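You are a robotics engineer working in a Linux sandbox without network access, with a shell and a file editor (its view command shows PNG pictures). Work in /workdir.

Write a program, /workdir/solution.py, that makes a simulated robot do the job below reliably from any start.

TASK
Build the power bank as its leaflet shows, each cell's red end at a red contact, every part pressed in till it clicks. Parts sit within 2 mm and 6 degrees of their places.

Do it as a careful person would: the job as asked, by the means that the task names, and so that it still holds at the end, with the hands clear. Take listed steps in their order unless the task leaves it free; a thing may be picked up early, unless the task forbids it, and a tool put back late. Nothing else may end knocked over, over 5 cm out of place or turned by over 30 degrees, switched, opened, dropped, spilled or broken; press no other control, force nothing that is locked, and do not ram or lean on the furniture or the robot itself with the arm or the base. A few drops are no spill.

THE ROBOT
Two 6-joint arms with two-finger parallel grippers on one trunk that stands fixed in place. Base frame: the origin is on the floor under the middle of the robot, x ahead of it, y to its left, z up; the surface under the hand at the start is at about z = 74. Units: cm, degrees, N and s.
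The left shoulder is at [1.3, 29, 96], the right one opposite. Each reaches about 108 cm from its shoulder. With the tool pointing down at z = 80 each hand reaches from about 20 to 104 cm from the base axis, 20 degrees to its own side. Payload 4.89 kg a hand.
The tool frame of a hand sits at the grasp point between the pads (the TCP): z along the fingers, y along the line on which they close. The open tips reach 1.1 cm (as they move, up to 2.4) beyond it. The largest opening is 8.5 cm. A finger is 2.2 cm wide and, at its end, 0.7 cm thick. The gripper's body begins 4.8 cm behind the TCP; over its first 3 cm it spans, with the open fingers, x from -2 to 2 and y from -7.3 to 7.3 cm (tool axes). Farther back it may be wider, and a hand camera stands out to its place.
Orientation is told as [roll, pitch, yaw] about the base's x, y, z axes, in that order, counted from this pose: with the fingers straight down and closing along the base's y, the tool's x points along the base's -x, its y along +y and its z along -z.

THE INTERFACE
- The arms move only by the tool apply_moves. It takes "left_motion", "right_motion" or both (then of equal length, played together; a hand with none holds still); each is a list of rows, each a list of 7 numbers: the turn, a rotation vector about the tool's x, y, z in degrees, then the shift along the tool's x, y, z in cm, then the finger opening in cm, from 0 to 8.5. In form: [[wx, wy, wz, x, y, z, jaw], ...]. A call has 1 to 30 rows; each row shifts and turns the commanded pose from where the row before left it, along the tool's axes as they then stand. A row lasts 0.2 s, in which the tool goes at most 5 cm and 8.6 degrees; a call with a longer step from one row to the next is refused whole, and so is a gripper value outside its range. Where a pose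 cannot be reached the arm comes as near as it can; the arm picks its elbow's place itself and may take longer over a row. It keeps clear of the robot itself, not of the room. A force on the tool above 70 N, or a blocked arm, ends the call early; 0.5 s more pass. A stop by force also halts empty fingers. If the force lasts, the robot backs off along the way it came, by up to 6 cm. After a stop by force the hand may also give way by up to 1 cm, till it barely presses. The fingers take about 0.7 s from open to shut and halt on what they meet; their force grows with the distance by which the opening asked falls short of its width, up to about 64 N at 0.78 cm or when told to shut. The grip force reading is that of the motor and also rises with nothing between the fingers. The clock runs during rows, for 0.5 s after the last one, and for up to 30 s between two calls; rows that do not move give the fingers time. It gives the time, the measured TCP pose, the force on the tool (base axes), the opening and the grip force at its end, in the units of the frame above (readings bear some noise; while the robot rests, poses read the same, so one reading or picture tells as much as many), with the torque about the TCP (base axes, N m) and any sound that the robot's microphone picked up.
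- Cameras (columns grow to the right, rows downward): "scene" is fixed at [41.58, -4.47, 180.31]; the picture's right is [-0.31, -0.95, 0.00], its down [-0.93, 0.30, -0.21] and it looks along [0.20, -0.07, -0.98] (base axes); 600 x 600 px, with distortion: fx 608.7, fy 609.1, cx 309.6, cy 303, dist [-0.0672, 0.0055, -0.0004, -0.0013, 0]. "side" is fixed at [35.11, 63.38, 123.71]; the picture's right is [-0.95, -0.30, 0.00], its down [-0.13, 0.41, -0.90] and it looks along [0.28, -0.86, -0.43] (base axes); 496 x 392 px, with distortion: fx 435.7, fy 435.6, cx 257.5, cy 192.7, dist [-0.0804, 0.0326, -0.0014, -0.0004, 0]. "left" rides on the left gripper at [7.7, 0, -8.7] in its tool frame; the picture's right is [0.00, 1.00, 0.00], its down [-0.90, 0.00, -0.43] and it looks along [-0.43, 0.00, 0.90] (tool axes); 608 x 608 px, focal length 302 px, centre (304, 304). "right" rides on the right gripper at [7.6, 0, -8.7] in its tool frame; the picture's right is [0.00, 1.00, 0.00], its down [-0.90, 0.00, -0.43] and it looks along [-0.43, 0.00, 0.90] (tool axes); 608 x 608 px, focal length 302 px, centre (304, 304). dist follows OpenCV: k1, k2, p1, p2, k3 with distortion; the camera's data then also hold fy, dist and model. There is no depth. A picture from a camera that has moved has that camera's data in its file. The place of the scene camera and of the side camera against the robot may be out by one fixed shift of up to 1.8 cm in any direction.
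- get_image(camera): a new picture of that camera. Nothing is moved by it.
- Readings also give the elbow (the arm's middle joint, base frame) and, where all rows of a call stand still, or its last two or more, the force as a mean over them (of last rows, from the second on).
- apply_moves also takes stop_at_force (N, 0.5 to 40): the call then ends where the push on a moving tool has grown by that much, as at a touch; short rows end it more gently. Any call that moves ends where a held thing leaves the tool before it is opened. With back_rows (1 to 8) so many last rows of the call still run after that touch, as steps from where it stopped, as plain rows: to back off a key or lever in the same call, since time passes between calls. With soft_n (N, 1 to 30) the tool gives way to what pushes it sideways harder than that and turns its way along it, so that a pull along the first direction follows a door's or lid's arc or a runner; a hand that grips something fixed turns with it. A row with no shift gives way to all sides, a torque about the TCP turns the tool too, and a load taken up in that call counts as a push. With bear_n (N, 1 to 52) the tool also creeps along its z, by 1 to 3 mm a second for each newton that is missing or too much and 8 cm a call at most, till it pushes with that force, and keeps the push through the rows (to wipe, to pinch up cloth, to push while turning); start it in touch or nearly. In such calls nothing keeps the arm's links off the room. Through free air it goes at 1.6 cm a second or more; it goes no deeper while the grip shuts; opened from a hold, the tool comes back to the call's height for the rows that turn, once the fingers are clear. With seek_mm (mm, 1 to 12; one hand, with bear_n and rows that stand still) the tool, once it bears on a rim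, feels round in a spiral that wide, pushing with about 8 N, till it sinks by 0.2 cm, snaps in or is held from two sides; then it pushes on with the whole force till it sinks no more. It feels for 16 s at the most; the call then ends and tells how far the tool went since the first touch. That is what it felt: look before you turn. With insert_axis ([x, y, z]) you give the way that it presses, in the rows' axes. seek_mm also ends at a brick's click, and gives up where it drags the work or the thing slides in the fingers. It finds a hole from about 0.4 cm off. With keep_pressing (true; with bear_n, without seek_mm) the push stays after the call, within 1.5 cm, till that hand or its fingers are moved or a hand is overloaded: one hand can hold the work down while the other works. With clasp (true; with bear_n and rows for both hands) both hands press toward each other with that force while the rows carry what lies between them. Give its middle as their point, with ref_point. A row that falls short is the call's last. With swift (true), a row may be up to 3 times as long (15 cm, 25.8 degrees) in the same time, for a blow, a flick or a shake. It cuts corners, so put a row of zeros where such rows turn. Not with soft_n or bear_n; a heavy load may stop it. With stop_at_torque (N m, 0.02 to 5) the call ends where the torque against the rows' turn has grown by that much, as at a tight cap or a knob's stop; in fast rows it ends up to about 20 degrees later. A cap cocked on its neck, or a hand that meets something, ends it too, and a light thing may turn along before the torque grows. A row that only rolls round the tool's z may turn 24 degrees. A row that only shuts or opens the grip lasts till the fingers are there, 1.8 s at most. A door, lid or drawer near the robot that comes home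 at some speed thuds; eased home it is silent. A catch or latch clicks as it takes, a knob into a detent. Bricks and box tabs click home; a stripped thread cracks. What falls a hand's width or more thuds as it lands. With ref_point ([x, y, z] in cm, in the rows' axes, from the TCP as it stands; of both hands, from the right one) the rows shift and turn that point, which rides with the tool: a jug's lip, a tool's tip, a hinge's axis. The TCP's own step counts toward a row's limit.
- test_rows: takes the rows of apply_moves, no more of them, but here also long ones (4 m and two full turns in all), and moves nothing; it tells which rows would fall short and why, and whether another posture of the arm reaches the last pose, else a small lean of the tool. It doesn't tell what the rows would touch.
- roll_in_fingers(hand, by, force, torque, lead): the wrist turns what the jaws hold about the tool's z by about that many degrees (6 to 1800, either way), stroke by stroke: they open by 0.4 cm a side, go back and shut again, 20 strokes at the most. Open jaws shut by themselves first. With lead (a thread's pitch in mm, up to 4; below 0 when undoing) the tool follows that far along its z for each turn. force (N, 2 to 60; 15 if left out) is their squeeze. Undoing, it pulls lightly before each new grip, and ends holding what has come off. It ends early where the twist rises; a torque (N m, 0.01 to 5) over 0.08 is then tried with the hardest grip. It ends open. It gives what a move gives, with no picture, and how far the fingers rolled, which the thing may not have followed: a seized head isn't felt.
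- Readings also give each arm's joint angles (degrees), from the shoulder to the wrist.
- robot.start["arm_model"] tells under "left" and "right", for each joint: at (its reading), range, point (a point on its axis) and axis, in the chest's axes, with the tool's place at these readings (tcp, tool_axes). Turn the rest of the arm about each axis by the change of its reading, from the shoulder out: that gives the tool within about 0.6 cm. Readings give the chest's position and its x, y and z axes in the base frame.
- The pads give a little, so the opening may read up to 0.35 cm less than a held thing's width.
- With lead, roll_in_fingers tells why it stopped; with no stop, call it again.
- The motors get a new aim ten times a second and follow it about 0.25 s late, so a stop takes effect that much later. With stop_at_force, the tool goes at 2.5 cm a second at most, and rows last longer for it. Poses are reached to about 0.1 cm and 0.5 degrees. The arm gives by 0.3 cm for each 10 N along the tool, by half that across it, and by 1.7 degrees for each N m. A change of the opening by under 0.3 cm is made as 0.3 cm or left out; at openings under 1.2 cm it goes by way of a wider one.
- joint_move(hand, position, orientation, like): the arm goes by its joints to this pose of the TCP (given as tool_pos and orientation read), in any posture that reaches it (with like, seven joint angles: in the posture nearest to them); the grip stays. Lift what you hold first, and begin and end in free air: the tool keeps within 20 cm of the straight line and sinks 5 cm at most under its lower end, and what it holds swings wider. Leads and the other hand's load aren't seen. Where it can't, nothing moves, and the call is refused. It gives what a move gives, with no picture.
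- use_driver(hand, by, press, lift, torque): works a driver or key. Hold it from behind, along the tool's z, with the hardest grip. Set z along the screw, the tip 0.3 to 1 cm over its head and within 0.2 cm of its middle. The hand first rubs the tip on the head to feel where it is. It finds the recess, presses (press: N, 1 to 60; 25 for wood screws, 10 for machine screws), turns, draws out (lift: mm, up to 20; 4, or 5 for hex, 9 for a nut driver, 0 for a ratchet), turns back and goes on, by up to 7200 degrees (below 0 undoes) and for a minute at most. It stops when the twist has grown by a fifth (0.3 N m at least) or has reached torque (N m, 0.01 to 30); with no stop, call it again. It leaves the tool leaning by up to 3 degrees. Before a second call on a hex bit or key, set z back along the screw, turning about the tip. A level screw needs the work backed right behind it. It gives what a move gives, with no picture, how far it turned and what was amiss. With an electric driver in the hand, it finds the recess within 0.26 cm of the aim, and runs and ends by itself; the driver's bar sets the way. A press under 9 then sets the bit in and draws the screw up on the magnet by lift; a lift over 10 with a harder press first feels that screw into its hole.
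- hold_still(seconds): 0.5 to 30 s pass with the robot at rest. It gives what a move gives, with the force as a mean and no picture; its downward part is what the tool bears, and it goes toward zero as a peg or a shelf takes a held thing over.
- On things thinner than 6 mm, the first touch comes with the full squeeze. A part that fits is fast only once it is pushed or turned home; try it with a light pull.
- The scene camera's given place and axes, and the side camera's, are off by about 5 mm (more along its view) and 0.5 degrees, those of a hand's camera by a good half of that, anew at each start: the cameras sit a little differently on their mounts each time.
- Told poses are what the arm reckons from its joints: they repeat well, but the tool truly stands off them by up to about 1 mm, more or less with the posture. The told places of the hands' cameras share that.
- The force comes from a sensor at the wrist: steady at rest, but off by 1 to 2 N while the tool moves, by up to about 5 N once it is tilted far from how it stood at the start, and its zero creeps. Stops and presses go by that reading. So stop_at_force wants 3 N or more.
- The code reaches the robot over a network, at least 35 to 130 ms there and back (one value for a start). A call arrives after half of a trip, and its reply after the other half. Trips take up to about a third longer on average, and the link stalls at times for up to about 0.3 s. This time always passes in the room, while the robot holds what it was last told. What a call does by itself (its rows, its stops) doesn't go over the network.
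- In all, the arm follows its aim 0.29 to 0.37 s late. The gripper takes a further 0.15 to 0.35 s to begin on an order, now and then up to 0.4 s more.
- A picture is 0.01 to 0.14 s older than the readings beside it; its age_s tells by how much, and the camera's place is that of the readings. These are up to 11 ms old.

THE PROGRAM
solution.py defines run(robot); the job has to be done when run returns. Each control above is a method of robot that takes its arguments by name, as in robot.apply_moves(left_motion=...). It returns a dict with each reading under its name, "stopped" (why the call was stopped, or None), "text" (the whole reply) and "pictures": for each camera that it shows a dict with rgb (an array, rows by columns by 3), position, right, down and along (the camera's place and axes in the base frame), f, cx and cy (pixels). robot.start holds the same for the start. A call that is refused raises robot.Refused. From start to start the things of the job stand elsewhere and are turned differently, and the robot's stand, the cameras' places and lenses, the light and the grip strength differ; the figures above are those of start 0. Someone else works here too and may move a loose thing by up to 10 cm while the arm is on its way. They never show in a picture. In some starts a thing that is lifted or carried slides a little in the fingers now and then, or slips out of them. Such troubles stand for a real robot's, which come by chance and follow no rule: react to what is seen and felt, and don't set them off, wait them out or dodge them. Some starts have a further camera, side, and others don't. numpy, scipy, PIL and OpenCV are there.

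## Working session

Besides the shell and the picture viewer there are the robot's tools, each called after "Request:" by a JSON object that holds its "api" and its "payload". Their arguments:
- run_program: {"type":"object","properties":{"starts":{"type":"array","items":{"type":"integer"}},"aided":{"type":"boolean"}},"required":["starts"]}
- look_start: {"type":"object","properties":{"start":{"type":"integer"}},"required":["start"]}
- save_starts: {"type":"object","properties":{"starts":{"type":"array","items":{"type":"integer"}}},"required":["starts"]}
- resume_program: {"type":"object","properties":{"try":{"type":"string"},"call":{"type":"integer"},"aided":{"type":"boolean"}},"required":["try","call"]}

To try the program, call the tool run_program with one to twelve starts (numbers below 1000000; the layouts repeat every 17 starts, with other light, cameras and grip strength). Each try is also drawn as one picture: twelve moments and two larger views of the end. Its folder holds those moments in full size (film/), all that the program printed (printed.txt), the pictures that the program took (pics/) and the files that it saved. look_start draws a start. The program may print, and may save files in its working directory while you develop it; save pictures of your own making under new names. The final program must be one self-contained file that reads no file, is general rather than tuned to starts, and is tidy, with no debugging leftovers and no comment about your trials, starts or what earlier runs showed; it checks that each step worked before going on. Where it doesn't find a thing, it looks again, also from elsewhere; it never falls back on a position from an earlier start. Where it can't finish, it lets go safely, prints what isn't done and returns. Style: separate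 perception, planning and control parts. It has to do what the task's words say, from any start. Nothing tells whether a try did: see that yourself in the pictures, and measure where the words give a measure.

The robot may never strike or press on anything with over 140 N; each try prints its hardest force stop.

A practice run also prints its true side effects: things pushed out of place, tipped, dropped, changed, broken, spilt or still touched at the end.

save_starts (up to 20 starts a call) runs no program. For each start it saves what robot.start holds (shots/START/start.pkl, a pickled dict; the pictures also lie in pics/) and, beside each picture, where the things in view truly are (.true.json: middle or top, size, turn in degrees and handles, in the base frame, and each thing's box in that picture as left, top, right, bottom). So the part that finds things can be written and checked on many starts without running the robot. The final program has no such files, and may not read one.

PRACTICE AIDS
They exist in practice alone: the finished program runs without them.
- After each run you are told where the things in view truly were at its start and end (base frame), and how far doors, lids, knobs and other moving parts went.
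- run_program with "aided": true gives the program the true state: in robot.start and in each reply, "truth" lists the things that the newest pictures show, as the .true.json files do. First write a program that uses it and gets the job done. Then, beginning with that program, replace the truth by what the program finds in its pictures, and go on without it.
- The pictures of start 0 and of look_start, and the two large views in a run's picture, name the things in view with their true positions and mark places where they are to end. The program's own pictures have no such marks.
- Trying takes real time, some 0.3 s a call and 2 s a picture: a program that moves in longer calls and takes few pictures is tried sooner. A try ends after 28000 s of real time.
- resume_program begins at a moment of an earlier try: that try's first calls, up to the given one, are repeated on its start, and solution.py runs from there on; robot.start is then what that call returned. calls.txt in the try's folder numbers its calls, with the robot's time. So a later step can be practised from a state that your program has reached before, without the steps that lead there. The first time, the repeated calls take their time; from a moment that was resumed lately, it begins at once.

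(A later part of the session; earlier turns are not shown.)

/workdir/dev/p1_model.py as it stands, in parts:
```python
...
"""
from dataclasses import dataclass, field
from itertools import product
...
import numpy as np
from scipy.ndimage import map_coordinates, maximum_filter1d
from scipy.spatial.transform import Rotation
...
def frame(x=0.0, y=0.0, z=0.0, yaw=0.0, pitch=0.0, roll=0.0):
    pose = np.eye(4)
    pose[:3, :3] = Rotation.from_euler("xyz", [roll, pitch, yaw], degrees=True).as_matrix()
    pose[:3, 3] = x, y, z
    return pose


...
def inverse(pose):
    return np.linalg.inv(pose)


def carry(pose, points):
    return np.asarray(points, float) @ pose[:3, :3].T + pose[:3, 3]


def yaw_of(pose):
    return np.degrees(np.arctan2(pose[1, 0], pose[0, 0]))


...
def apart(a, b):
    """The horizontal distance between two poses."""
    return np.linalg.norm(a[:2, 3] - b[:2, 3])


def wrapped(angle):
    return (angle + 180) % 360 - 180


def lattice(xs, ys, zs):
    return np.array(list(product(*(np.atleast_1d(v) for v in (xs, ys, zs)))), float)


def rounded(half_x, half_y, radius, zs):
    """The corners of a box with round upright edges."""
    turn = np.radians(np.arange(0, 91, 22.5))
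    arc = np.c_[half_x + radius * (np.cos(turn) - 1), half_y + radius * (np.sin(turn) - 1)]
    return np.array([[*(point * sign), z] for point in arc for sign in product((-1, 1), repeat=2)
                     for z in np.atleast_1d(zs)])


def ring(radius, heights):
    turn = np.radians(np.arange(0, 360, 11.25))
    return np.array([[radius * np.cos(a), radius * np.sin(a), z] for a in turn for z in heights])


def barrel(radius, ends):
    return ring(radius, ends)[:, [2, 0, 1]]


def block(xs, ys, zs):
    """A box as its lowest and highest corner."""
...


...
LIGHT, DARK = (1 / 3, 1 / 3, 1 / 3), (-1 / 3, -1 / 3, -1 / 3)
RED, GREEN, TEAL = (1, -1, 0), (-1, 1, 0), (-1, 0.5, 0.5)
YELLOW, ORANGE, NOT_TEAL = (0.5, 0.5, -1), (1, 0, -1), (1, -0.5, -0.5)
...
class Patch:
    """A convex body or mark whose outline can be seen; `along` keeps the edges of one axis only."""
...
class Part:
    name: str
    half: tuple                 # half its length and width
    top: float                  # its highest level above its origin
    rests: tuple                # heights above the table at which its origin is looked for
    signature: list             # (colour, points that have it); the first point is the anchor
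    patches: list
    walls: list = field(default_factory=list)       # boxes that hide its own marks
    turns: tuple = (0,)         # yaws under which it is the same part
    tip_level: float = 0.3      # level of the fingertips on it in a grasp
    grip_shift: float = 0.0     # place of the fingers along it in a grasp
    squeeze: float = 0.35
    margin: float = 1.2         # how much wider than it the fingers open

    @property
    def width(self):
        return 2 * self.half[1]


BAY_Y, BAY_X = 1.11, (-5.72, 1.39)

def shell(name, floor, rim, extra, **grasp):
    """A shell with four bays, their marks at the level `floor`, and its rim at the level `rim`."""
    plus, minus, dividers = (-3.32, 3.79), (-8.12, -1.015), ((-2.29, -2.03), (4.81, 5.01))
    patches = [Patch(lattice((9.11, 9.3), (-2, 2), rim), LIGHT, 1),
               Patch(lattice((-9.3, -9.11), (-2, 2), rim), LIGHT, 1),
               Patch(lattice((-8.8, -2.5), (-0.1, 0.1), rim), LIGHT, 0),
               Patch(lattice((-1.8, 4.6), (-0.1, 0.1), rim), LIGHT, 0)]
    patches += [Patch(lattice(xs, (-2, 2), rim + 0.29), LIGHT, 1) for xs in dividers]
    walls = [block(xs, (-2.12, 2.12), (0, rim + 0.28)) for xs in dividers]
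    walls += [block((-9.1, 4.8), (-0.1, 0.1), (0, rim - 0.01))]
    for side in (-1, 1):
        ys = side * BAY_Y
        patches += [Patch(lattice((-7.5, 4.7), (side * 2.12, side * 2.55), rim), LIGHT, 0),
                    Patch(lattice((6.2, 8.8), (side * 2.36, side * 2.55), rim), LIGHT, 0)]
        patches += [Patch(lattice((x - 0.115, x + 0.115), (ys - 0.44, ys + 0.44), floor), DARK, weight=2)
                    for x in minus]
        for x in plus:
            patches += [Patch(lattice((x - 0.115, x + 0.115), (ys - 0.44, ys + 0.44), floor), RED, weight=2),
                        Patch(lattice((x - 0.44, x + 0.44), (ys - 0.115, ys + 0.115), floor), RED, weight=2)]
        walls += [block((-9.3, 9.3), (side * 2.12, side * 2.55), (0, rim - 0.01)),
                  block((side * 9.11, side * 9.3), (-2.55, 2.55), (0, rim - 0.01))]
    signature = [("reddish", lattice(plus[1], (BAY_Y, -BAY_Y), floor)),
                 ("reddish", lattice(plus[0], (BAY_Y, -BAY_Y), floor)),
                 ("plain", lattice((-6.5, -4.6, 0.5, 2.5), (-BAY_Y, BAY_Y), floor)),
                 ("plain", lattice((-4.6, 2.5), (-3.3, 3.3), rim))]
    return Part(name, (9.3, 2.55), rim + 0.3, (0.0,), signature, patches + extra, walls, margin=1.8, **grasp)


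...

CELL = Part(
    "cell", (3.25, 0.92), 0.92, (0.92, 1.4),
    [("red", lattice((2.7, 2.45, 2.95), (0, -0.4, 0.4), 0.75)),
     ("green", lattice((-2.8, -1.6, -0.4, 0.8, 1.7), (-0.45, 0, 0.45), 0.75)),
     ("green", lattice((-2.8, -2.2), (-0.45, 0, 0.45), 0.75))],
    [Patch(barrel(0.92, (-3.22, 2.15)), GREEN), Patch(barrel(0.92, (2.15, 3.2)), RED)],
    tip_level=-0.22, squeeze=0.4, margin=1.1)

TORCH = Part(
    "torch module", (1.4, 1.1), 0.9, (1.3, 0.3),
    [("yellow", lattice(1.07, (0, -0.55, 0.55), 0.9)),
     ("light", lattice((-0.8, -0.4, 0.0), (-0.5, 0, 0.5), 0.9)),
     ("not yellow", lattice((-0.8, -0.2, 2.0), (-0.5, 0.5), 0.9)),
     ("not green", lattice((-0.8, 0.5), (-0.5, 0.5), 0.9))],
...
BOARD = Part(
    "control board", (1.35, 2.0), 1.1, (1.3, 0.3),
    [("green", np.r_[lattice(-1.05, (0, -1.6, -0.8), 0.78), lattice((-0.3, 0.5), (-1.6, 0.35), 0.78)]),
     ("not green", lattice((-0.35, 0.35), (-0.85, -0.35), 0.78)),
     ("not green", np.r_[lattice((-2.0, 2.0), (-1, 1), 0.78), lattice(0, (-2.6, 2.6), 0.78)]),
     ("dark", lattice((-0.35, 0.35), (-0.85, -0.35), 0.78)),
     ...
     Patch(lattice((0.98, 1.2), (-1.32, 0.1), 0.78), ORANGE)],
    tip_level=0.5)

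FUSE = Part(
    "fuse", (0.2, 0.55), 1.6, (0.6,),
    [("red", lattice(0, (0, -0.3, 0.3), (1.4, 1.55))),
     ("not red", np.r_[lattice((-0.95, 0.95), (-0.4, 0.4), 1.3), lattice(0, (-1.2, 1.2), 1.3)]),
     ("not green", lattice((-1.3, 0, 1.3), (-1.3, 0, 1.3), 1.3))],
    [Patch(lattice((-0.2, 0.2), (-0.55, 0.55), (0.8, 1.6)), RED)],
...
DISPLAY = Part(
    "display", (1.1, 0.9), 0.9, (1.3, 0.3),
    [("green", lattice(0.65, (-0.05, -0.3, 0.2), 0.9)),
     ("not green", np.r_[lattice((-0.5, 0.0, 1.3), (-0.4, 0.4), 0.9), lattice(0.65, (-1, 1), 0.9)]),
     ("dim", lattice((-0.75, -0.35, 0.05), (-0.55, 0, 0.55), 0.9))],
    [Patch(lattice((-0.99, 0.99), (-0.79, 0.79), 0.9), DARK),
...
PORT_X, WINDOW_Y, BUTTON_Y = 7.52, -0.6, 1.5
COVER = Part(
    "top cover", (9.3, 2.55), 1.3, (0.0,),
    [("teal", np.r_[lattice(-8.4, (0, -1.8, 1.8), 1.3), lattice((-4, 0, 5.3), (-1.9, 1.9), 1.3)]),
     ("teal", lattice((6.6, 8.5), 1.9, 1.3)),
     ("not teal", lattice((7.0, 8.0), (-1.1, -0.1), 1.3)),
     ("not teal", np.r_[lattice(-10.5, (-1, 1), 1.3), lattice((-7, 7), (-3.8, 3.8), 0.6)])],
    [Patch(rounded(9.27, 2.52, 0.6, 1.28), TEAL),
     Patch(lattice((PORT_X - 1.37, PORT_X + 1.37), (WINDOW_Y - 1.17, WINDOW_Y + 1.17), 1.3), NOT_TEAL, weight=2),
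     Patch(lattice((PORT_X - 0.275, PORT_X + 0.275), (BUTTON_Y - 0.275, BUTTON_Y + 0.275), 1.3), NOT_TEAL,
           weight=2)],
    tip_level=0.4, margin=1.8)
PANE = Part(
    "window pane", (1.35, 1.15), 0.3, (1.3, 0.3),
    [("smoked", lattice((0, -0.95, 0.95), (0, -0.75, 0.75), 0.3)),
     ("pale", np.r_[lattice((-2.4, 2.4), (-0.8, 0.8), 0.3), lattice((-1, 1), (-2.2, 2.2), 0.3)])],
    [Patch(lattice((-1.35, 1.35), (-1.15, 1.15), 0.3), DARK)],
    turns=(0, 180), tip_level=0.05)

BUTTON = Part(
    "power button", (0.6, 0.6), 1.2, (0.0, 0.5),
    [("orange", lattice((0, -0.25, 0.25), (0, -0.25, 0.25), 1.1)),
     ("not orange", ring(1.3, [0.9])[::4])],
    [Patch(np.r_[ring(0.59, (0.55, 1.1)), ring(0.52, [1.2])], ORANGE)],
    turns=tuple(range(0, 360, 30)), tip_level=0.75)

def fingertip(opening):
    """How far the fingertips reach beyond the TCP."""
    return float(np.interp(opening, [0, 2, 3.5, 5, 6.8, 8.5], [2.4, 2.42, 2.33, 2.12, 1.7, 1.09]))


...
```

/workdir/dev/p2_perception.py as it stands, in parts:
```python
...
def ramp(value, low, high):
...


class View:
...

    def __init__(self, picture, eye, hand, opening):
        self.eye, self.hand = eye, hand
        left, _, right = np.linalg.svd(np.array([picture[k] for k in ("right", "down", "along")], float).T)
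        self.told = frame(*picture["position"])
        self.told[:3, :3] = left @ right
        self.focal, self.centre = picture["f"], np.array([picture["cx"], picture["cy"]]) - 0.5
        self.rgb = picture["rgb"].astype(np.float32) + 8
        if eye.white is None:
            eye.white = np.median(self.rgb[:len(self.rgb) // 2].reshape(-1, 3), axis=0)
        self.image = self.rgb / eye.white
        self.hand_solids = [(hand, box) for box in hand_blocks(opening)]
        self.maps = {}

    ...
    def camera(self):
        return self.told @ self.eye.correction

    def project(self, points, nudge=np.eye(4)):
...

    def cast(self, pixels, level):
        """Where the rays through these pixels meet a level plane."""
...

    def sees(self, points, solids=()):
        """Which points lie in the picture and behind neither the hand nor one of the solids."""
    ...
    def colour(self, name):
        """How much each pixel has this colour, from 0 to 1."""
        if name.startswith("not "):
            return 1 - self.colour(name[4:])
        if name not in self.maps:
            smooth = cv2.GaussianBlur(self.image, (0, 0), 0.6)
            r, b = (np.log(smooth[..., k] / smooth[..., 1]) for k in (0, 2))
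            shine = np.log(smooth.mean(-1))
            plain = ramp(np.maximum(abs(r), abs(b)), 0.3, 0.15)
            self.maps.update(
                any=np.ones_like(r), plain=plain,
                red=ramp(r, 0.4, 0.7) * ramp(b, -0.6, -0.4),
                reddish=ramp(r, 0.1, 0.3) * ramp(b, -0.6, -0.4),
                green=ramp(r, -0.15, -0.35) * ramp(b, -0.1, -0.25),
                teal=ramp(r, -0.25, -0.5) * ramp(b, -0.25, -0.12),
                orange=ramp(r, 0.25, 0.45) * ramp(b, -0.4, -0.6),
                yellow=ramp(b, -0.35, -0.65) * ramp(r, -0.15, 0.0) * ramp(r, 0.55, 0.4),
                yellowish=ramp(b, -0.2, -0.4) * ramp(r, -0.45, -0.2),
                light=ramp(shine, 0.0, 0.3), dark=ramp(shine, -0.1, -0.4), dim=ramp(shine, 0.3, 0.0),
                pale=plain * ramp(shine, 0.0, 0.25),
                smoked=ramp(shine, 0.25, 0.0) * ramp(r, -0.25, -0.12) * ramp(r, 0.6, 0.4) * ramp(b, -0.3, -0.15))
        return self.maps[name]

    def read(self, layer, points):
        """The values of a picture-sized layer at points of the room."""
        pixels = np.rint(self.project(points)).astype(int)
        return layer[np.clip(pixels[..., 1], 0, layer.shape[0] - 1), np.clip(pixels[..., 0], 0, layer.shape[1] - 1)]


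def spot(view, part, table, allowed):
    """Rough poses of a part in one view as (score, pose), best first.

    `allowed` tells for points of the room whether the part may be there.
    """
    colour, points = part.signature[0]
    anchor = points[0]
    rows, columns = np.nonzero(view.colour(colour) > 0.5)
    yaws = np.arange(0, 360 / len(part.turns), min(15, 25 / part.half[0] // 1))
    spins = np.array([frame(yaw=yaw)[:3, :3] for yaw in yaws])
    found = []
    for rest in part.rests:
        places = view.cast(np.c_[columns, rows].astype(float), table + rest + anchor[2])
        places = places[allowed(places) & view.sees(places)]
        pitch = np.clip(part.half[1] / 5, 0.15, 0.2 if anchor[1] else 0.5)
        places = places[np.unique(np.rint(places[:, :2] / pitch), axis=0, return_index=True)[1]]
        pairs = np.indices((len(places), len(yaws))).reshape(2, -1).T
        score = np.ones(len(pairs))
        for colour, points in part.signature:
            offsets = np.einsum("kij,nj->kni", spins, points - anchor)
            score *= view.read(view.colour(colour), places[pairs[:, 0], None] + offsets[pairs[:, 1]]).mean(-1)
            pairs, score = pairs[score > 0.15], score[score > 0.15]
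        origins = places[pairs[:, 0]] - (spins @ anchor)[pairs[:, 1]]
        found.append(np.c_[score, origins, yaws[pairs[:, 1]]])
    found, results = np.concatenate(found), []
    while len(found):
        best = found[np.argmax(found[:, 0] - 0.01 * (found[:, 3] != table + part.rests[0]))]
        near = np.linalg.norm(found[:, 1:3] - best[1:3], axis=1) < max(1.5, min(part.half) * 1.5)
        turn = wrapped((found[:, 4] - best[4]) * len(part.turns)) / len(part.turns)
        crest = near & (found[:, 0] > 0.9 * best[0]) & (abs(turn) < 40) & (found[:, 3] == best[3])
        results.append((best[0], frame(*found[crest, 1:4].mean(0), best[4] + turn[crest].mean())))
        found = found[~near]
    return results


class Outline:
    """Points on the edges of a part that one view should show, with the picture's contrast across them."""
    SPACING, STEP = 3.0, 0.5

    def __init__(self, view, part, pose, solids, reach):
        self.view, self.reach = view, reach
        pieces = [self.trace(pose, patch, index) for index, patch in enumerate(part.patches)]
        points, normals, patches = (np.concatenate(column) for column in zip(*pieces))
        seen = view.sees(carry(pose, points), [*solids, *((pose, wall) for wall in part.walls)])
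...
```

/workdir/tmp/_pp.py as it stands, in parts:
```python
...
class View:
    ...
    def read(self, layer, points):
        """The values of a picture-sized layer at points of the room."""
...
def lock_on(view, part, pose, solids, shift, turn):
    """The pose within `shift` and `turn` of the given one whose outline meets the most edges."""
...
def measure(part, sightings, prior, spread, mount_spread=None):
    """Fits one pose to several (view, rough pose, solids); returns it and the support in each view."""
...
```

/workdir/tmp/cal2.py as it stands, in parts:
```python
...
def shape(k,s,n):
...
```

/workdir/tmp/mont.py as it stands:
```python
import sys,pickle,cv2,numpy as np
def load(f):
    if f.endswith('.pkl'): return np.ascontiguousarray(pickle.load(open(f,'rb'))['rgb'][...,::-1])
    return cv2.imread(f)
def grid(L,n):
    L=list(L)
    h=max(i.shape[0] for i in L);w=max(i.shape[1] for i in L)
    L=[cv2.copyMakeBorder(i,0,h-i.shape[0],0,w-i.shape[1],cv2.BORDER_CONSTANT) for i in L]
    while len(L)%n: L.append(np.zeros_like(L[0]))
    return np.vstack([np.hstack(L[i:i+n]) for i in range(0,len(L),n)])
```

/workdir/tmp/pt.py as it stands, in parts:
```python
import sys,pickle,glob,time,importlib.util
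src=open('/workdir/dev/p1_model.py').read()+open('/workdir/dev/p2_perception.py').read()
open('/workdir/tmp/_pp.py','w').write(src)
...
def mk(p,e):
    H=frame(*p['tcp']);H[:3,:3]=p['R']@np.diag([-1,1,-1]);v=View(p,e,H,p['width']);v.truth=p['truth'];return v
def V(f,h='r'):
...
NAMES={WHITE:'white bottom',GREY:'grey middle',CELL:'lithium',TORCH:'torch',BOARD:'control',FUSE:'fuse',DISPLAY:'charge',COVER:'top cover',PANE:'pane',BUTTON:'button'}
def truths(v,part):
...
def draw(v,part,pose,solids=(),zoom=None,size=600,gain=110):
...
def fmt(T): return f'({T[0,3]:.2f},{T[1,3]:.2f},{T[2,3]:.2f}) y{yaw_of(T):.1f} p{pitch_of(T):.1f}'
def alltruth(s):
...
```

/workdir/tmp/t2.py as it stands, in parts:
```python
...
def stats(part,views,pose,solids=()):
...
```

View /workdir/tmp/a.png

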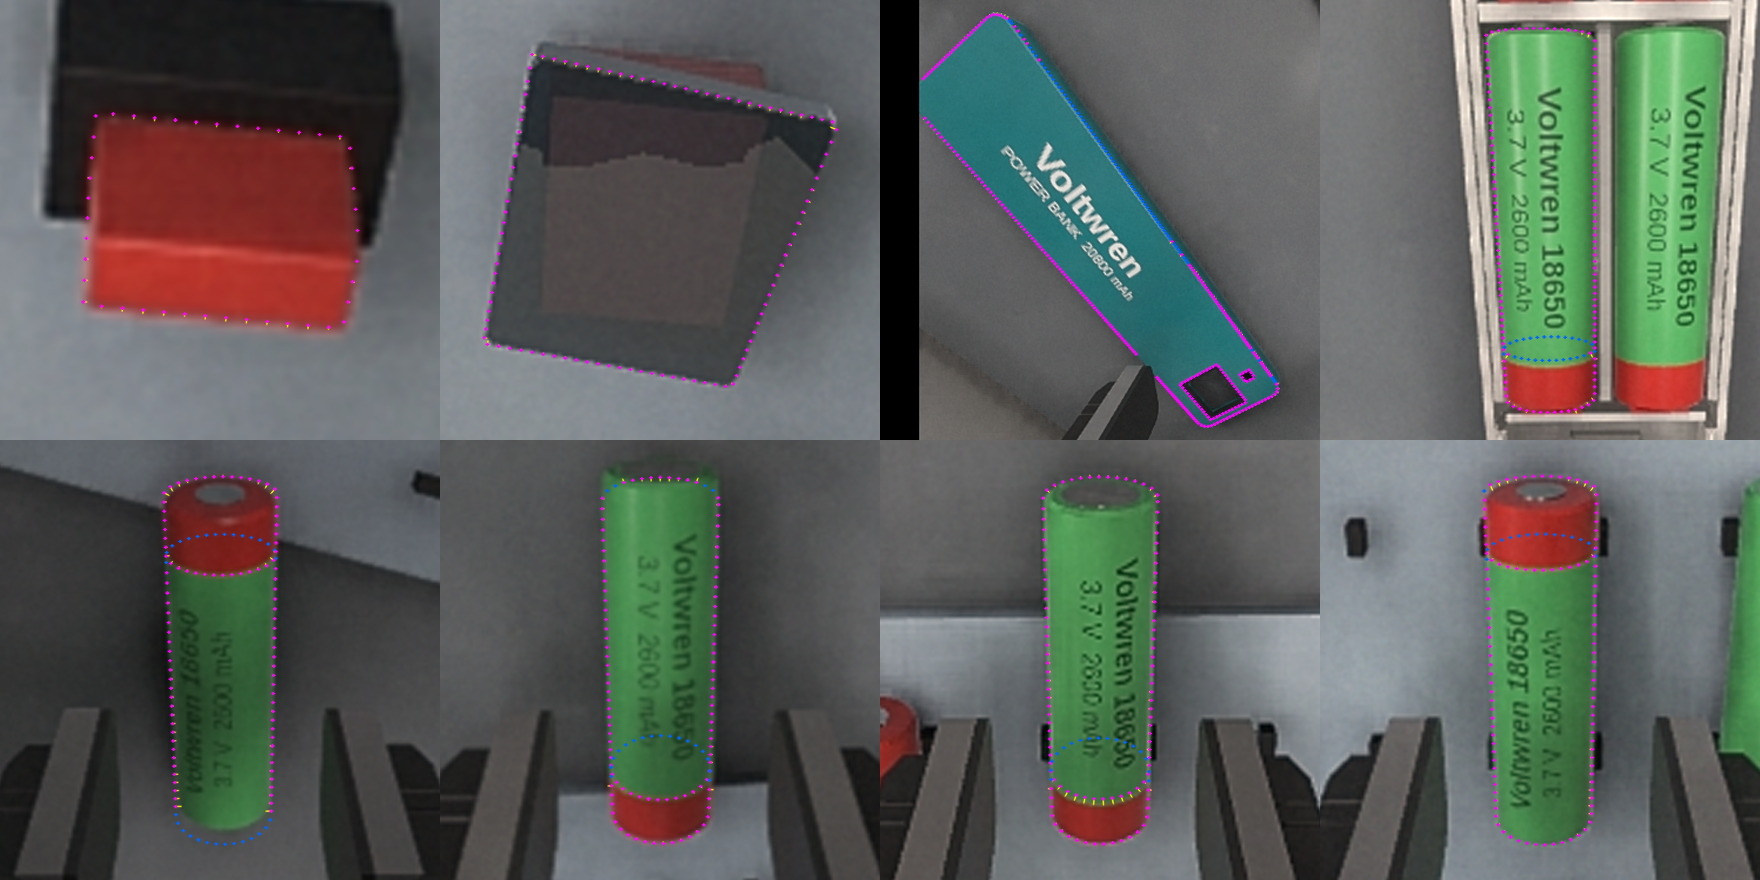

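```bash
cd /workdir; python - <<'E'
s=open('dev/p1_model.py').read()
s=s.replace("[Patch(barrel(0.92, (-3.22, 2.15)), GREEN), Patch(barrel(0.92, (2.15, 3.2)), RED)],","""[Patch(barrel(0.91, (-3.1, 2.2)), GREEN, 0), Patch(barrel(0.91, (2.35, 3.1)), RED, 0),
     Patch(lattice((-3.2, 2.27), (-0.45, 0.45), 0.88), GREEN, 1, weight=3),
     Patch(lattice((2.27, 3.17), (-0.45, 0.45), 0.88), RED, 1, weight=3)],""")
s=s.replace("rounded(9.27, 2.52, 0.6, 1.28)","rounded(9.29, 2.54, 0.6, 1.28)")
open('dev/p1_model.py','w').write(s)
E
cd tmp; cat > t3.py <<'E'
from t2 import *
ims=[]
for fs,T in ((['008_start16/'+n for n in ('torchlaid','torchin')],frame(46.7,-11.4,75.2,-89)),(['012_start16/'+n for n in ('boardlaid','fuselaid0')],frame(46.9,-11.3,77.3,-89)),(['008_start16/greyside'],frame(44.4,-4.3,75.2,-89)),
   (['004_start16/'+n for n in ('torch_-90','torch_0','torch_top','disp_-90','disp_top','torch_90','disp_0','disp_90')],frame(76.5,-8,74.9,-60))):
    vs=[V(f) for f in fs][:8 if len(fs)>2 else 1]
    P,sup=measure(CELL,[(v,lock_on(v,CELL,T,(),.4,3),()) for v in vs],T,[1,1,.02,.1,.1,5]);print(fmt(T),fmt(P),np.array(sup));stats(CELL,vs,P);ims.append(draw(vs[0],CELL,P,size=440))
for s in (4,9,12,16):
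  for k in (0,):
    v=V(f'007_start{s}/cell{k}','l');T=min(truths(v,CELL),key=lambda t:apart(t,v.hand));P,sup=measure(CELL,[(v,lock_on(v,CELL,T,(),.6,5),())],T,[1,1,.2,.1,8,5]);print(fmt(T),fmt(P),sup);stats(CELL,[v],P);ims.append(draw(v,CELL,P,size=440))
cv2.imwrite('a.png',grid(ims,4))
E
python t3.py
```

```text
(46.70,-11.40,75.20) y-89.0 p0.0 (46.64,-11.30,75.21) y-89.0 p-0.0 [0.87]
    0 [-0.45 -0.   -0.  ] v- +0.006~0.01 100% | v+ +0.004~0.01 100%
    1 [ 2.73 -0.   -0.  ] v- -0.020~0.02 100% | v+ +0.013~0.01 100%
    2 [-0.47  0.    0.88] u- +0.025~0.01 100% | u+ +0.005~0.01 100%
    3 [2.72 0.   0.88] u- -0.007~0.00 100% | u+ +0.027~0.01 100%
(46.90,-11.30,77.30) y-89.0 p0.0 (46.95,-11.30,77.31) y-88.6 p-0.0 [0.82]
    0 [-0.45 -0.   -0.  ] v- +0.003~0.01 100% | v+ +0.003~0.01 100%
    1 [ 2.73 -0.   -0.  ] v- +0.005~0.00 100% | v+ +0.005~0.01 100%
    2 [-0.47  0.    0.88] u- +0.021~0.01 100% | u+ +0.008~0.01 100%
    3 [2.72 0.   0.88] u- -0.008~0.01 100% | u+ +0.071~0.00 100%
(44.40,-4.30,75.20) y-89.0 p0.0 (44.33,-4.21,75.21) y-88.2 p-0.0 [0.86]
    0 [-0.45 -0.   -0.  ] v- -0.010~0.01 100% | v+ -0.010~0.01 100%
    1 [ 2.73 -0.   -0.  ] v- -0.015~0.02 100% | v+ -0.072~0.01 100%
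    2 [-0.47  0.    0.88] u- +0.029~0.01 100% | u+ +0.012~0.01 100%
    3 [2.72 0.   0.88] u- -0.013~0.01 100% | u+ +0.042~0.03 100%
(76.50,-8.00,74.90) y-60.0 p0.0 (76.48,-7.95,74.93) y-60.8 p-0.0 [0.   0.8  0.81 0.   0.73 0.73 0.78 0.74]
    0 [-0.45 -0.   -0.  ] v- -0.018~0.03 98% | v+ -0.011~0.03 97%
    1 [ 2.73 -0.   -0.  ] v- -0.005~0.03 100% | v+ +0.009~0.02 100%
    2 [-0.47  0.    0.88] u- -0.040~0.07 100% | u+ +0.003~0.04 100%
    3 [2.72 0.   0.88] u- +0.000~0.03 100% | u+ +0.002~0.04 75%
(80.00,11.30,75.20) y-164.0 p0.0 (80.06,11.46,75.15) y-163.4 p-1.5 [0.6376691901449079]
    0 [-0.45 -0.   -0.  ] v- -0.017~0.01 96% | v+ -0.021~0.02 96%
    1 [ 2.73 -0.   -0.  ] v- -0.009~0.01 100% | v+ -0.010~0.01 100%
    2 [-0.47  0.    0.88] u- +9.000~9.00 0% | u+ -0.000~0.02 100%
    3 [2.72 0.   0.88] u- +0.006~0.01 100% | u+ +0.025~0.05 86%
(66.20,19.80,75.10) y-94.0 p0.0 (66.44,19.71,75.12) y-93.8 p-2.5 [0.710422659933784]
    0 [-0.45 -0.   -0.  ] v- +0.003~0.01 100% | v+ +0.004~0.01 100%
    1 [ 2.73 -0.   -0.  ] v- +0.028~0.04 100% | v+ +0.008~0.03 75%
    2 [-0.47  0.    0.88] u- +9.000~9.00 0% | u+ -0.005~0.03 100%
    3 [2.72 0.   0.88] u- -0.015~0.02 100% | u+ -0.001~0.03 100%
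(67.00,6.70,75.40) y-92.0 p0.0 (67.18,6.47,75.39) y-91.8 p-0.5 [0.8346110522681733]
    0 [-0.45 -0.   -0.  ] v- -0.018~0.01 100% | v+ -0.017~0.01 100%
    1 [ 2.73 -0.   -0.  ] v- -0.002~0.01 67% | v+ -0.003~0.03 75%
    2 [-0.47  0.    0.88] u- +0.010~0.02 100% | u+ +0.025~0.03 100%
    3 [2.72 0.   0.88] u- -0.025~0.03 100% | u+ -0.023~0.03 100%
(61.70,6.70,75.40) y90.0 p-0.0 (61.62,6.99,75.44) y90.3 p-0.8 [0.7378798317279016]
    0 [-0.45 -0.   -0.  ] v- -0.005~0.02 97% | v+ -0.008~0.01 97%
    1 [ 2.73 -0.   -0.  ] v- -0.008~0.01 100% | v+ +0.001~0.01 100%
    2 [-0.47  0.    0.88] u- -0.020~0.03 100% | u+ -0.038~0.02 100%
    3 [2.72 0.   0.88] u- +0.039~0.02 100% | u+ +0.078~0.00 71%
```

```bash
cd /workdir; ls runs/014_start16/pics | head -5; cat runs/014_start16/pics/$(ls runs/014_start16/pics | head -1) | head -c 600; python - <<'E'
s=open('dev/p1_model.py').read()
s=s.replace("(-3.2, 2.27), (-0.45","(-3.22, 2.27), (-0.45").replace("(2.27, 3.17)","(2.27, 3.2)")
a=s.index('def shell(');b=s.index('CELL = Part(')
s=s[:a]+'''def shell(name, floor, rim, tone, extra, **grasp):
    """A shell with four bays, their marks at the level `floor`, and its rim at the level `rim`."""
    plus, minus, dividers = (-3.32, 3.79), (-8.12, -1.015), ((-2.29, -2.03), (4.81, 5.01))
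    patches = [Patch(lattice((9.11, 9.3), (-2, 2), rim), LIGHT, 1),
               Patch(lattice((-9.3, -9.11), (-2, 2), rim), LIGHT, 1),
               Patch(lattice((-8.8, -2.5), (-0.1, 0.1), rim), LIGHT, 0),
               Patch(lattice((-1.8, 4.6), (-0.1, 0.1), rim), LIGHT, 0)]
    patches += [Patch(lattice(xs, (-2, 2), rim + 0.29), LIGHT, 1) for xs in dividers]
    walls = [block(xs, (-2.12, 2.12), (0, rim + 0.28)) for xs in dividers]
    walls += [block((-9.1, 4.8), (-0.1, 0.1), (0, rim - 0.01))]
    for side in (-1, 1):
        y = side * BAY_Y
        patches += [Patch(lattice((-7.5, 4.7), (side * 2.12, side * 2.55), rim), LIGHT, 0),
                    Patch(lattice((6.2, 8.8), (side * 2.36, side * 2.55), rim), LIGHT, 0)]
        patches += [Patch(oblong(x, y, 0.115, 0.44, floor), DARK, weight=2) for x in minus]
        for x in plus:
            patches += [Patch(oblong(x, y, 0.115, 0.44, floor), RED, weight=2),
                        Patch(oblong(x, y, 0.44, 0.115, floor), RED, weight=2)]
        walls += [block((-9.3, 9.3), (side * 2.12, side * 2.55), (0, rim - 0.01)),
                  block((side * 9.11, side * 9.3), (-2.55, 2.55), (0, rim - 0.01))]
    floors = lattice((-6.5, -4.6, 0.5, 2.5), (-BAY_Y, BAY_Y), floor)
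    signature = [("reddish", lattice(plus[1], (BAY_Y, -BAY_Y), floor)),
                 ("reddish", lattice(plus[0], (BAY_Y, -BAY_Y), floor)),
                 ("plain", floors), (tone, floors)]
    return Part(name, (9.3, 2.55), rim + 0.3, (0.0,), signature, patches + extra, walls, margin=1.8, **grasp)


WHITE = shell("white bottom shell", 0.26, 1.2, "whitish", [], tip_level=0.45)

FUSE_X, FUSE_Y = 5.5, 0.9
GREY = shell("grey middle shell", 1.17, 2.08, "greyish",
             [Patch(oblong(FUSE_X, y, 0.075, 0.57, 1.94), DARK, weight=3) for y in (-FUSE_Y, FUSE_Y)], tip_level=0.9)

'''+s[b:]
s=s.replace('''def rounded(''','''def oblong(x, y, half_x, half_y, z):
    return lattice((x - half_x, x + half_x), (y - half_y, y + half_y), z)


def rounded(''')
s=s.replace('''     Patch(lattice((PORT_X - 1.37, PORT_X + 1.37), (WINDOW_Y - 1.17, WINDOW_Y + 1.17), 1.3), NOT_TEAL, weight=2),
     Patch(lattice((PORT_X - 0.275, PORT_X + 0.275), (BUTTON_Y - 0.275, BUTTON_Y + 0.275), 1.3), NOT_TEAL,
           weight=2)],''','''     Patch(oblong(PORT_X, WINDOW_Y, 1.36, 1.16, 1.3), NOT_TEAL, weight=2),
     Patch(oblong(PORT_X, BUTTON_Y, 0.275, 0.275, 1.3), NOT_TEAL, weight=2)],''')
s=s.replace('''     ("dim", lattice((-0.75''','''     ("not green", ring(1.7, [0.9])[::4]),
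     ("dim", lattice((-0.75''')
s=s.replace('''("not green", lattice((-1.3, 0, 1.3), (-1.3, 0, 1.3), 1.3))]''','''("not green", ring(1.5, [1.3])[::4])]''')
s=s.replace('''     ("green", lattice((-2.8, -2.2), (-0.45, 0, 0.45), 0.75))],''','''     ("green", lattice((-2.8, -2.2), (-0.45, 0, 0.45), 0.75)),
     ("green", lattice((1.0, 1.7), (-0.45, 0, 0.45), 0.75))],''')
s=s.replace("    tip_level=0.5)\n\nFUSE","    tip_level=0.55)\n\nFUSE").replace("turns=(0, 180), tip_level=0.05","turns=(0, 180), tip_level=0.1")
s=s.replace("from dataclasses import dataclass, field","from dataclasses import dataclass, field, replace").replace("import map_coordinates, maximum_filter1d","import map_coordinates, maximum_filter1d, minimum_filter1d")
s=s.replace('''    @property
    def width(self):
        return 2 * self.half[1]
''','''    bottom: float = 0.0

    @property
    def width(self):
        return 2 * self.half[1]

    def box(self, grow=0.0):
        x, y = self.half[0] + grow, self.half[1] + grow
        return block((-x, x), (-y, y), (self.bottom - grow, self.top + grow))
''').replace("fingers open\n\n    bottom","fingers open\n    bottom")
s=s.replace("squeeze=0.4, margin=1.1)","squeeze=0.4, margin=1.1, bottom=-0.92)")
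s=s.replace('''def fingertip(''','''def filled(host, seats):
    """A shell as it looks with cells in these seats."""
    if not seats:
        return host
    places = np.array([seat[:3, 3] for seat in seats])
    caps, wraps = (np.concatenate([points + place for place in places]) for _, points in CELL.signature[:2])
    marks = np.concatenate([points for _, points in host.signature[:2]])
    bare = [mark for mark in marks if np.abs(places[:, :2] + [2.4, 0] - mark[:2]).sum(1).min() > 0.5]
    signature = [("red", caps), ("green", wraps)] + ([("reddish", np.array(bare))] if bare else [])
    bodies = [block((-3.25, 3.25), (-y, y), (-z, z)) + place for place in places for y, z in ((0.85, 0.45), (0.5, 0.85))]
    return replace(host, signature=signature, walls=host.walls + bodies, top=places[0, 2] + CELL.top)


def fingertip(''')
open('dev/p1_model.py','w').write(s)

s=open('dev/p2_perception.py').read()
s=s.replace('''            plain = ramp(np.maximum(abs(r), abs(b)), 0.3, 0.15)
''','''            plain = ramp(np.maximum(abs(r), abs(b)), 0.3, 0.15)
            size = int(4.5 * self.focal / self.distance) | 1
            hollow = cv2.morphologyEx(shine, cv2.MORPH_BLACKHAT, np.ones((size, size), np.uint8))
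''')
s=s.replace("any=np.ones_like(r), plain=plain,","""shine=shine, plain=plain, bare=plain * ramp(abs(shine + 0.1), 0.45, 0.35),
                paper=plain * ramp(shine, 0.15, 0.3) * ramp(r - b, 0.0, 0.05),
                whitish=0.7 + 0.3 * ramp(shine, 0.2, 0.5), greyish=1 - 0.3 * ramp(shine, 0.2, 0.5),""")
s=s.replace("smoked=ramp(shine, 0.25, 0.0) * ramp(r, -0.25, -0.12) * ramp(r, 0.6, 0.4) * ramp(b, -0.3, -0.15))","smoked=ramp(hollow, 0.25, 0.45) * ramp(abs(r - 0.12), 0.45, 0.3) * ramp(b, -0.3, -0.15))")
s=s.replace("def __init__(self, picture, eye, hand, opening):","def __init__(self, picture, eye, hand, opening, table):")
s=s.replace("        self.focal, self.centre =","        self.distance = self.told[2, 3] - table\n        self.focal, self.centre =")
a=s.index('def spot(');b=s.index('class Outline')
s=s[:a]+'''def spot(view, part, table, allowed):
    """Rough poses of a part in one view, judged by its colours, as (score, pose), best first.

    `allowed` tells for points of the room whether the part may be seen there.
    """
    colour, points = part.signature[0]
    anchor = points[0]
    rows, columns = np.nonzero(view.colour(colour) > 0.5)
    yaws = np.arange(0, 360 / len(part.turns), min(15, 25 // part.half[0]))
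    spins = np.array([frame(yaw=yaw)[:3, :3] for yaw in yaws])
    pitch = np.clip(part.half[1] / 5, 0.15, 0.2 if anchor[1] else 0.5)
    found = []
    for rest in part.rests:
        places = view.cast(np.c_[columns, rows].astype(float), table + rest + anchor[2])
        places = places[np.unique(np.rint(places[:, :2] / pitch), axis=0, return_index=True)[1]]
        places = places[allowed(places)]
        pairs = np.indices((len(places), len(yaws))).reshape(2, -1).T
        score = np.ones(len(pairs))
        for colour, points in part.signature:
            offsets = np.einsum("kij,nj->kni", spins, points - anchor)
            score *= view.read(view.colour(colour), places[pairs[:, 0], None] + offsets[pairs[:, 1]]).mean(-1)
            pairs, score = pairs[score > 0.3], score[score > 0.3]
        found.append(np.c_[score, places[pairs[:, 0]] - (spins @ anchor)[pairs[:, 1]], yaws[pairs[:, 1]]])
    found, results = np.concatenate(found), []
    while len(found):
        best = found[np.argmax(found[:, 0])]
        turn = wrapped((found[:, 4] - best[4]) * len(part.turns)) / len(part.turns)
        near = np.linalg.norm(found[:, 1:3] - best[1:3], axis=1) < max(1.0, part.half[1])
        near &= (abs(turn) < 40) & (found[:, 3] == best[3])
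        crest = near & (found[:, 0] > 0.9 * best[0])
        results.append((best[0], frame(*found[crest, 1:4].mean(0), best[4] + turn[crest].mean())))
        found = found[~near]
    return results


'''+s[b:]
s=s.replace("def read(self, layer, points):\n        \"\"\"The values of a picture-sized layer at points of the room.\"\"\"\n        pixels = np.rint(self.project(points)).astype(int)\n        return layer[np.clip(pixels[..., 1], 0, layer.shape[0] - 1), np.clip(pixels[..., 0], 0, layer.shape[1] - 1)]",
'''def read(self, layer, points):
        """The values of a picture-sized layer at points of the room; a half outside the picture."""
        pixels = np.rint(self.project(points)).astype(int)
        inside = np.clip(pixels, 0, np.array(layer.shape[::-1]) - 1)
        return np.where((inside == pixels).all(-1), layer[inside[..., 1], inside[..., 0]], 0.5)''')
s+='''

FLAT = np.array([1, 1, 0.02, 0.05, 0.05, 10])       # the spread of a part that lies level at a known height


def sight(view, part, room, solids=(), tries=8):
    """The parts of one kind that a view shows, as (quality, pose), best first."""
    results = []
    for score, rough in spot(view, part, room.table, lambda at: room.holds(at) & view.sees(at, solids))[:tries]:
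        pose = lock_on(view, part, rough, (), 0.7, min(30, 30 / part.half[0]) if len(part.turns) <= 2 else 0)
        pose, (support,) = measure(part, [(view, pose, ())], pose, FLAT)
        results.append((score * support, pose))
    return distinct(results, part)


def distinct(results, part):
    """The best of each cluster of sightings."""
    kept = []
    for quality, pose in sorted(results, key=lambda result: -result[0]):
        if all(np.any(np.abs(carry(inverse(other), pose[:3, 3])[:2]) > np.add(part.half, 0.7)) for _, other in kept):
            kept.append((quality, pose))
    return kept


class Room:
    """The table, the wall on its right, the leaflets that stand at its far side and where it is bare."""
    XS, YS = np.arange(25, 105, 0.5), np.arange(-85, 50, 0.5)
    LEAFLET_LEAN, LEAFLET_HEIGHT = 0.65, 27

    def __init__(self, table):
        self.table, self.wall = table, -85.0
        self.front = np.full(len(self.YS), self.XS[-1])
        self.bare = np.zeros((len(self.XS), len(self.YS)), bool)

    def plan_of(self, views, colour):
        """A map of one colour over the table, each place from the view that is most nearly above it."""
        places = lattice(self.XS, self.YS, self.table).reshape(len(self.XS), len(self.YS), 3)
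        values, nearest = np.full(places.shape[:2], np.nan), np.full(places.shape[:2], np.inf)
        for view in views:
            distance = np.linalg.norm(places - view.camera[:3, 3], axis=-1)
            better = view.sees(places) & (distance < nearest)
            values[better], nearest[better] = view.read(view.colour(colour), places[better]), distance[better]
        return values

    def chart(self, views):
        self.bare = self.plan_of(views, "bare") > 0.5
        self.find_wall(self.plan_of(views, "shine"))
        self.find_leaflets(self.plan_of(views, "paper") > 0.5)

    def find_wall(self, shine):
        """The wall is lighter than the table, whose edge runs a little before it."""
        rise = shine[:, :-4] - shine[:, 4:]
        known = np.isfinite(rise)
        share = (rise > 0.1).sum(0) / np.maximum(known.sum(0), 40) * (self.YS[2:-2] < -45)
        if share.max() > 0.6:
            self.wall = self.YS[2:-2][share > 0.9 * share.max()].mean() - 1.0

    def find_leaflets(self, paper):
        paper[self.XS < 70] = False
        paper[:, self.YS < self.wall + 4] = False
        paper = cv2.morphologyEx(np.uint8(paper), cv2.MORPH_CLOSE, np.ones((3, 3), np.uint8))
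        _, labels, stats, _ = cv2.connectedComponentsWithStats(paper)
        sheets = (stats[labels, cv2.CC_STAT_AREA] > 300) & (labels > 0)
        front = np.where(sheets.any(0), self.XS[sheets.argmax(0)], self.XS[-1])
        self.front = maximum_filter1d(minimum_filter1d(front, 31), 25)

    def behind_leaflet(self, points, margin=0.0):
        height = points[..., 2] - self.table
        front = np.interp(points[..., 1], self.YS, self.front)
        return (points[..., 0] + margin > front + self.LEAFLET_LEAN * height) & (height < self.LEAFLET_HEIGHT)

    def holds(self, points):
        """Whether a loose part can lie at these points."""
        x, y = points[..., 0], points[..., 1]
        return (x > self.XS[0]) & (x < np.interp(y, self.YS, self.front) - 0.5) & (y > self.wall + 1) & (y < 45)


def inventory(views, wanted, room, fixed):
    """Rough poses of the wanted parts, given as {part: how many}, apart from the `fixed` solids.

    The kinds that are easiest to tell come first and are then left out of the search for the others.
    """
    solids, found = list(fixed), {}
    for part in (COVER, WHITE, GREY, CELL, BOARD, TORCH, BUTTON, DISPLAY, FUSE, PANE):
        if wanted.get(part):
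            results = [(quality * (0.75 + 0.25 * ramp(apart(view.camera, pose), 25, 8)), pose) for view in views
                       for quality, pose in sight(view, part, room, solids, 6 + 3 * wanted[part])]
            found[part] = [(quality, pose) for quality, pose in distinct(results, part) if quality > 0.15]
            solids += [(pose, part.box(0.3)) for quality, pose in found[part][:wanted[part]] if quality > 0.3]
    return found
'''
open('dev/p2_perception.py','w').write(s)
s=open('tmp/pt.py').read()
s=s.replace("p['width']);","p['width'],74);")
open('tmp/pt.py','w').write(s)
E
cd tmp; cat > t1.py <<'E'
from pt import *
W={p:1 for p in NAMES};W[CELL]=8;W[FUSE]=2;ims=[]
for s in (4,9,12,16):
  AT=alltruth(s);t0=time.time()
  vs=[V(f'007_start{s}/sv_{n}',n[0]) for n in ('r0','r1','l0','l1')];room=Room(74);room.chart(vs);vs[0].truth=AT
  F=inventory(vs,W,room,[]);print('==',s,'wall',room.wall,f'{time.time()-t0:.1f}s')
  for part,R in F.items():
    T=truths(vs[0],part);o=[]
    for sc,p in R[:W[part]+2]:
        d=[apart(p,t) for t in T]
        if d and min(d)<1.5: t=T[np.argmin(d)];k=len(part.turns);o.append(f'{sc:.2f}[{min(d):.1f},{wrapped((yaw_of(p)-yaw_of(t))*k)/k:.0f}]')
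        else:o.append(f'X{sc:.2f}({p[0,3]:.0f},{p[1,3]:.0f})')
    print(' ',part.name[:7],' '.join(o))
  im=np.dstack([np.nan_to_num(room.plan_of(vs,'shine'))*120+100,room.bare*120,np.nan_to_num(room.plan_of(vs,'paper'))*255]).clip(0,255).astype(np.uint8)
  for j,x in enumerate(room.front): im[int((x-25)*2),j]=255
  im[:,int((room.wall+85)*2)]=255
  ims.append(cv2.resize(im[::-1,::-1],None,fx=3,fy=3,interpolation=0))
cv2.imwrite('a.png',grid(ims,2))
E
python t1.py
```

```text
440_right.json
440_right.png
441_right.json
441_right.png
452_right.json
{"position": [46.75, -8.27, 89.95], "right": [0.9994, 0.0363, -0.0001], "down": [0.0327, -0.8993, 0.4362], "along": [0.0158, -0.4359, -0.8999], "f": 302.4, "cx": 304.0, "cy": 304.0, "age_s": 0.057}== 4 wall -61.25 4.6s
  top cov 0.58[0.1,-1]
  white b 0.64[0.3,0] X0.40(43,-18)
  grey mi 0.72[0.2,-1]
  cell 0.87[0.1,1] 0.85[0.1,0] 0.84[0.1,-0] X0.80(71,2) 0.79[0.0,0] 0.74[0.3,0] 0.70[0.3,1] X0.63(78,3)
  control 0.55[0.3,-0]
  torch m 0.73[0.4,0] X0.23(56,42) X0.22(73,-12)
  power b 0.71[0.5,-10] X0.19(59,37) X0.18(57,28)
  display 0.69[1.3,1] 0.54[1.0,172] X0.33(74,4)
  fuse 0.75[0.2,-7] 0.73[0.2,13] X0.48(76,11) X0.40(70,5)
  window  0.82[0.7,-0] X0.28(69,-15) X0.19(64,35)
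== 9 wall -61.25 4.3s
  top cov 0.60[0.2,1]
  white b 0.53[0.2,-0] X0.44(52,-42)
  grey mi 0.71[0.1,0]
  cell 0.87[0.3,-0] 0.86[0.3,-0] 0.86[0.4,-0] 0.86[0.4,0] 0.83[0.3,0] 0.83[0.3,0] X0.82(71,3) X0.79(75,3)
  control 0.53[0.1,-1]
  torch m 0.73[0.9,-0] X0.34(73,-18) X0.23(56,41)
  power b 0.67[0.5,-4] X0.21(59,37) X0.19(58,33)
  display 0.68[0.9,-1] 0.49[1.1,173] X0.32(65,17)
  fuse 0.76[0.2,-1] 0.65[0.1,8] X0.40(66,0) X0.39(66,17)
  window  0.81[0.4,-0] X0.35(77,-14) X0.29(71,-15)
== 12 wall -71.25 5.3s
  top cov 0.67[0.1,1]
  white b 0.61[0.6,0] X0.45(45,-49)
  grey mi 0.59[0.2,0]
  cell 0.88[0.4,0] 0.88[0.2,-0] 0.84[0.4,-0] 0.78[0.3,0] X0.73(71,-7) 0.72[0.4,-0] 0.72[0.6,0] 0.69[0.5,-0]
  control 0.26[0.7,5]
  torch m 0.77[0.8,1] X0.31(70,-21) X0.25(58,24)
  power b 0.66[0.5,-10] X0.26(58,27) X0.26(59,17)
  display 0.73[0.8,1] X0.46(73,-24) X0.26(71,-22)
  fuse 0.85[0.5,-3] 0.75[0.5,-1] X0.49(62,-10) X0.48(70,-10)
  window  0.85[0.4,0] X0.53(72,-24) X0.35(71,-18)
== 16 wall -66.25 4.5s
  top cov 0.56[0.1,0]
  white b 0.77[0.1,0] X0.45(56,-41)
  grey mi 0.71[0.1,-0]
  cell 0.88[0.5,0] 0.88[0.4,0] 0.86[0.5,0] 0.82[0.4,0] X0.77(65,-3) 0.76[0.4,0] 0.70[0.2,-0] X0.70(76,-8)
  control 0.47[0.4,3]
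  torch m 0.78[0.6,-0] X0.37(69,-20) X0.21(51,36)
  power b 0.93[0.1,14] X0.22(53,22) X0.22(53,31)
  display 0.75[0.7,-1] 0.60[1.2,173] X0.27(76,8)
  fuse 0.87[0.1,-3] 0.67[0.1,4] X0.43(77,-11) X0.41(78,8)
  window  0.91[0.2,-0] X0.47(70,-18) X0.26(80,-17)
```

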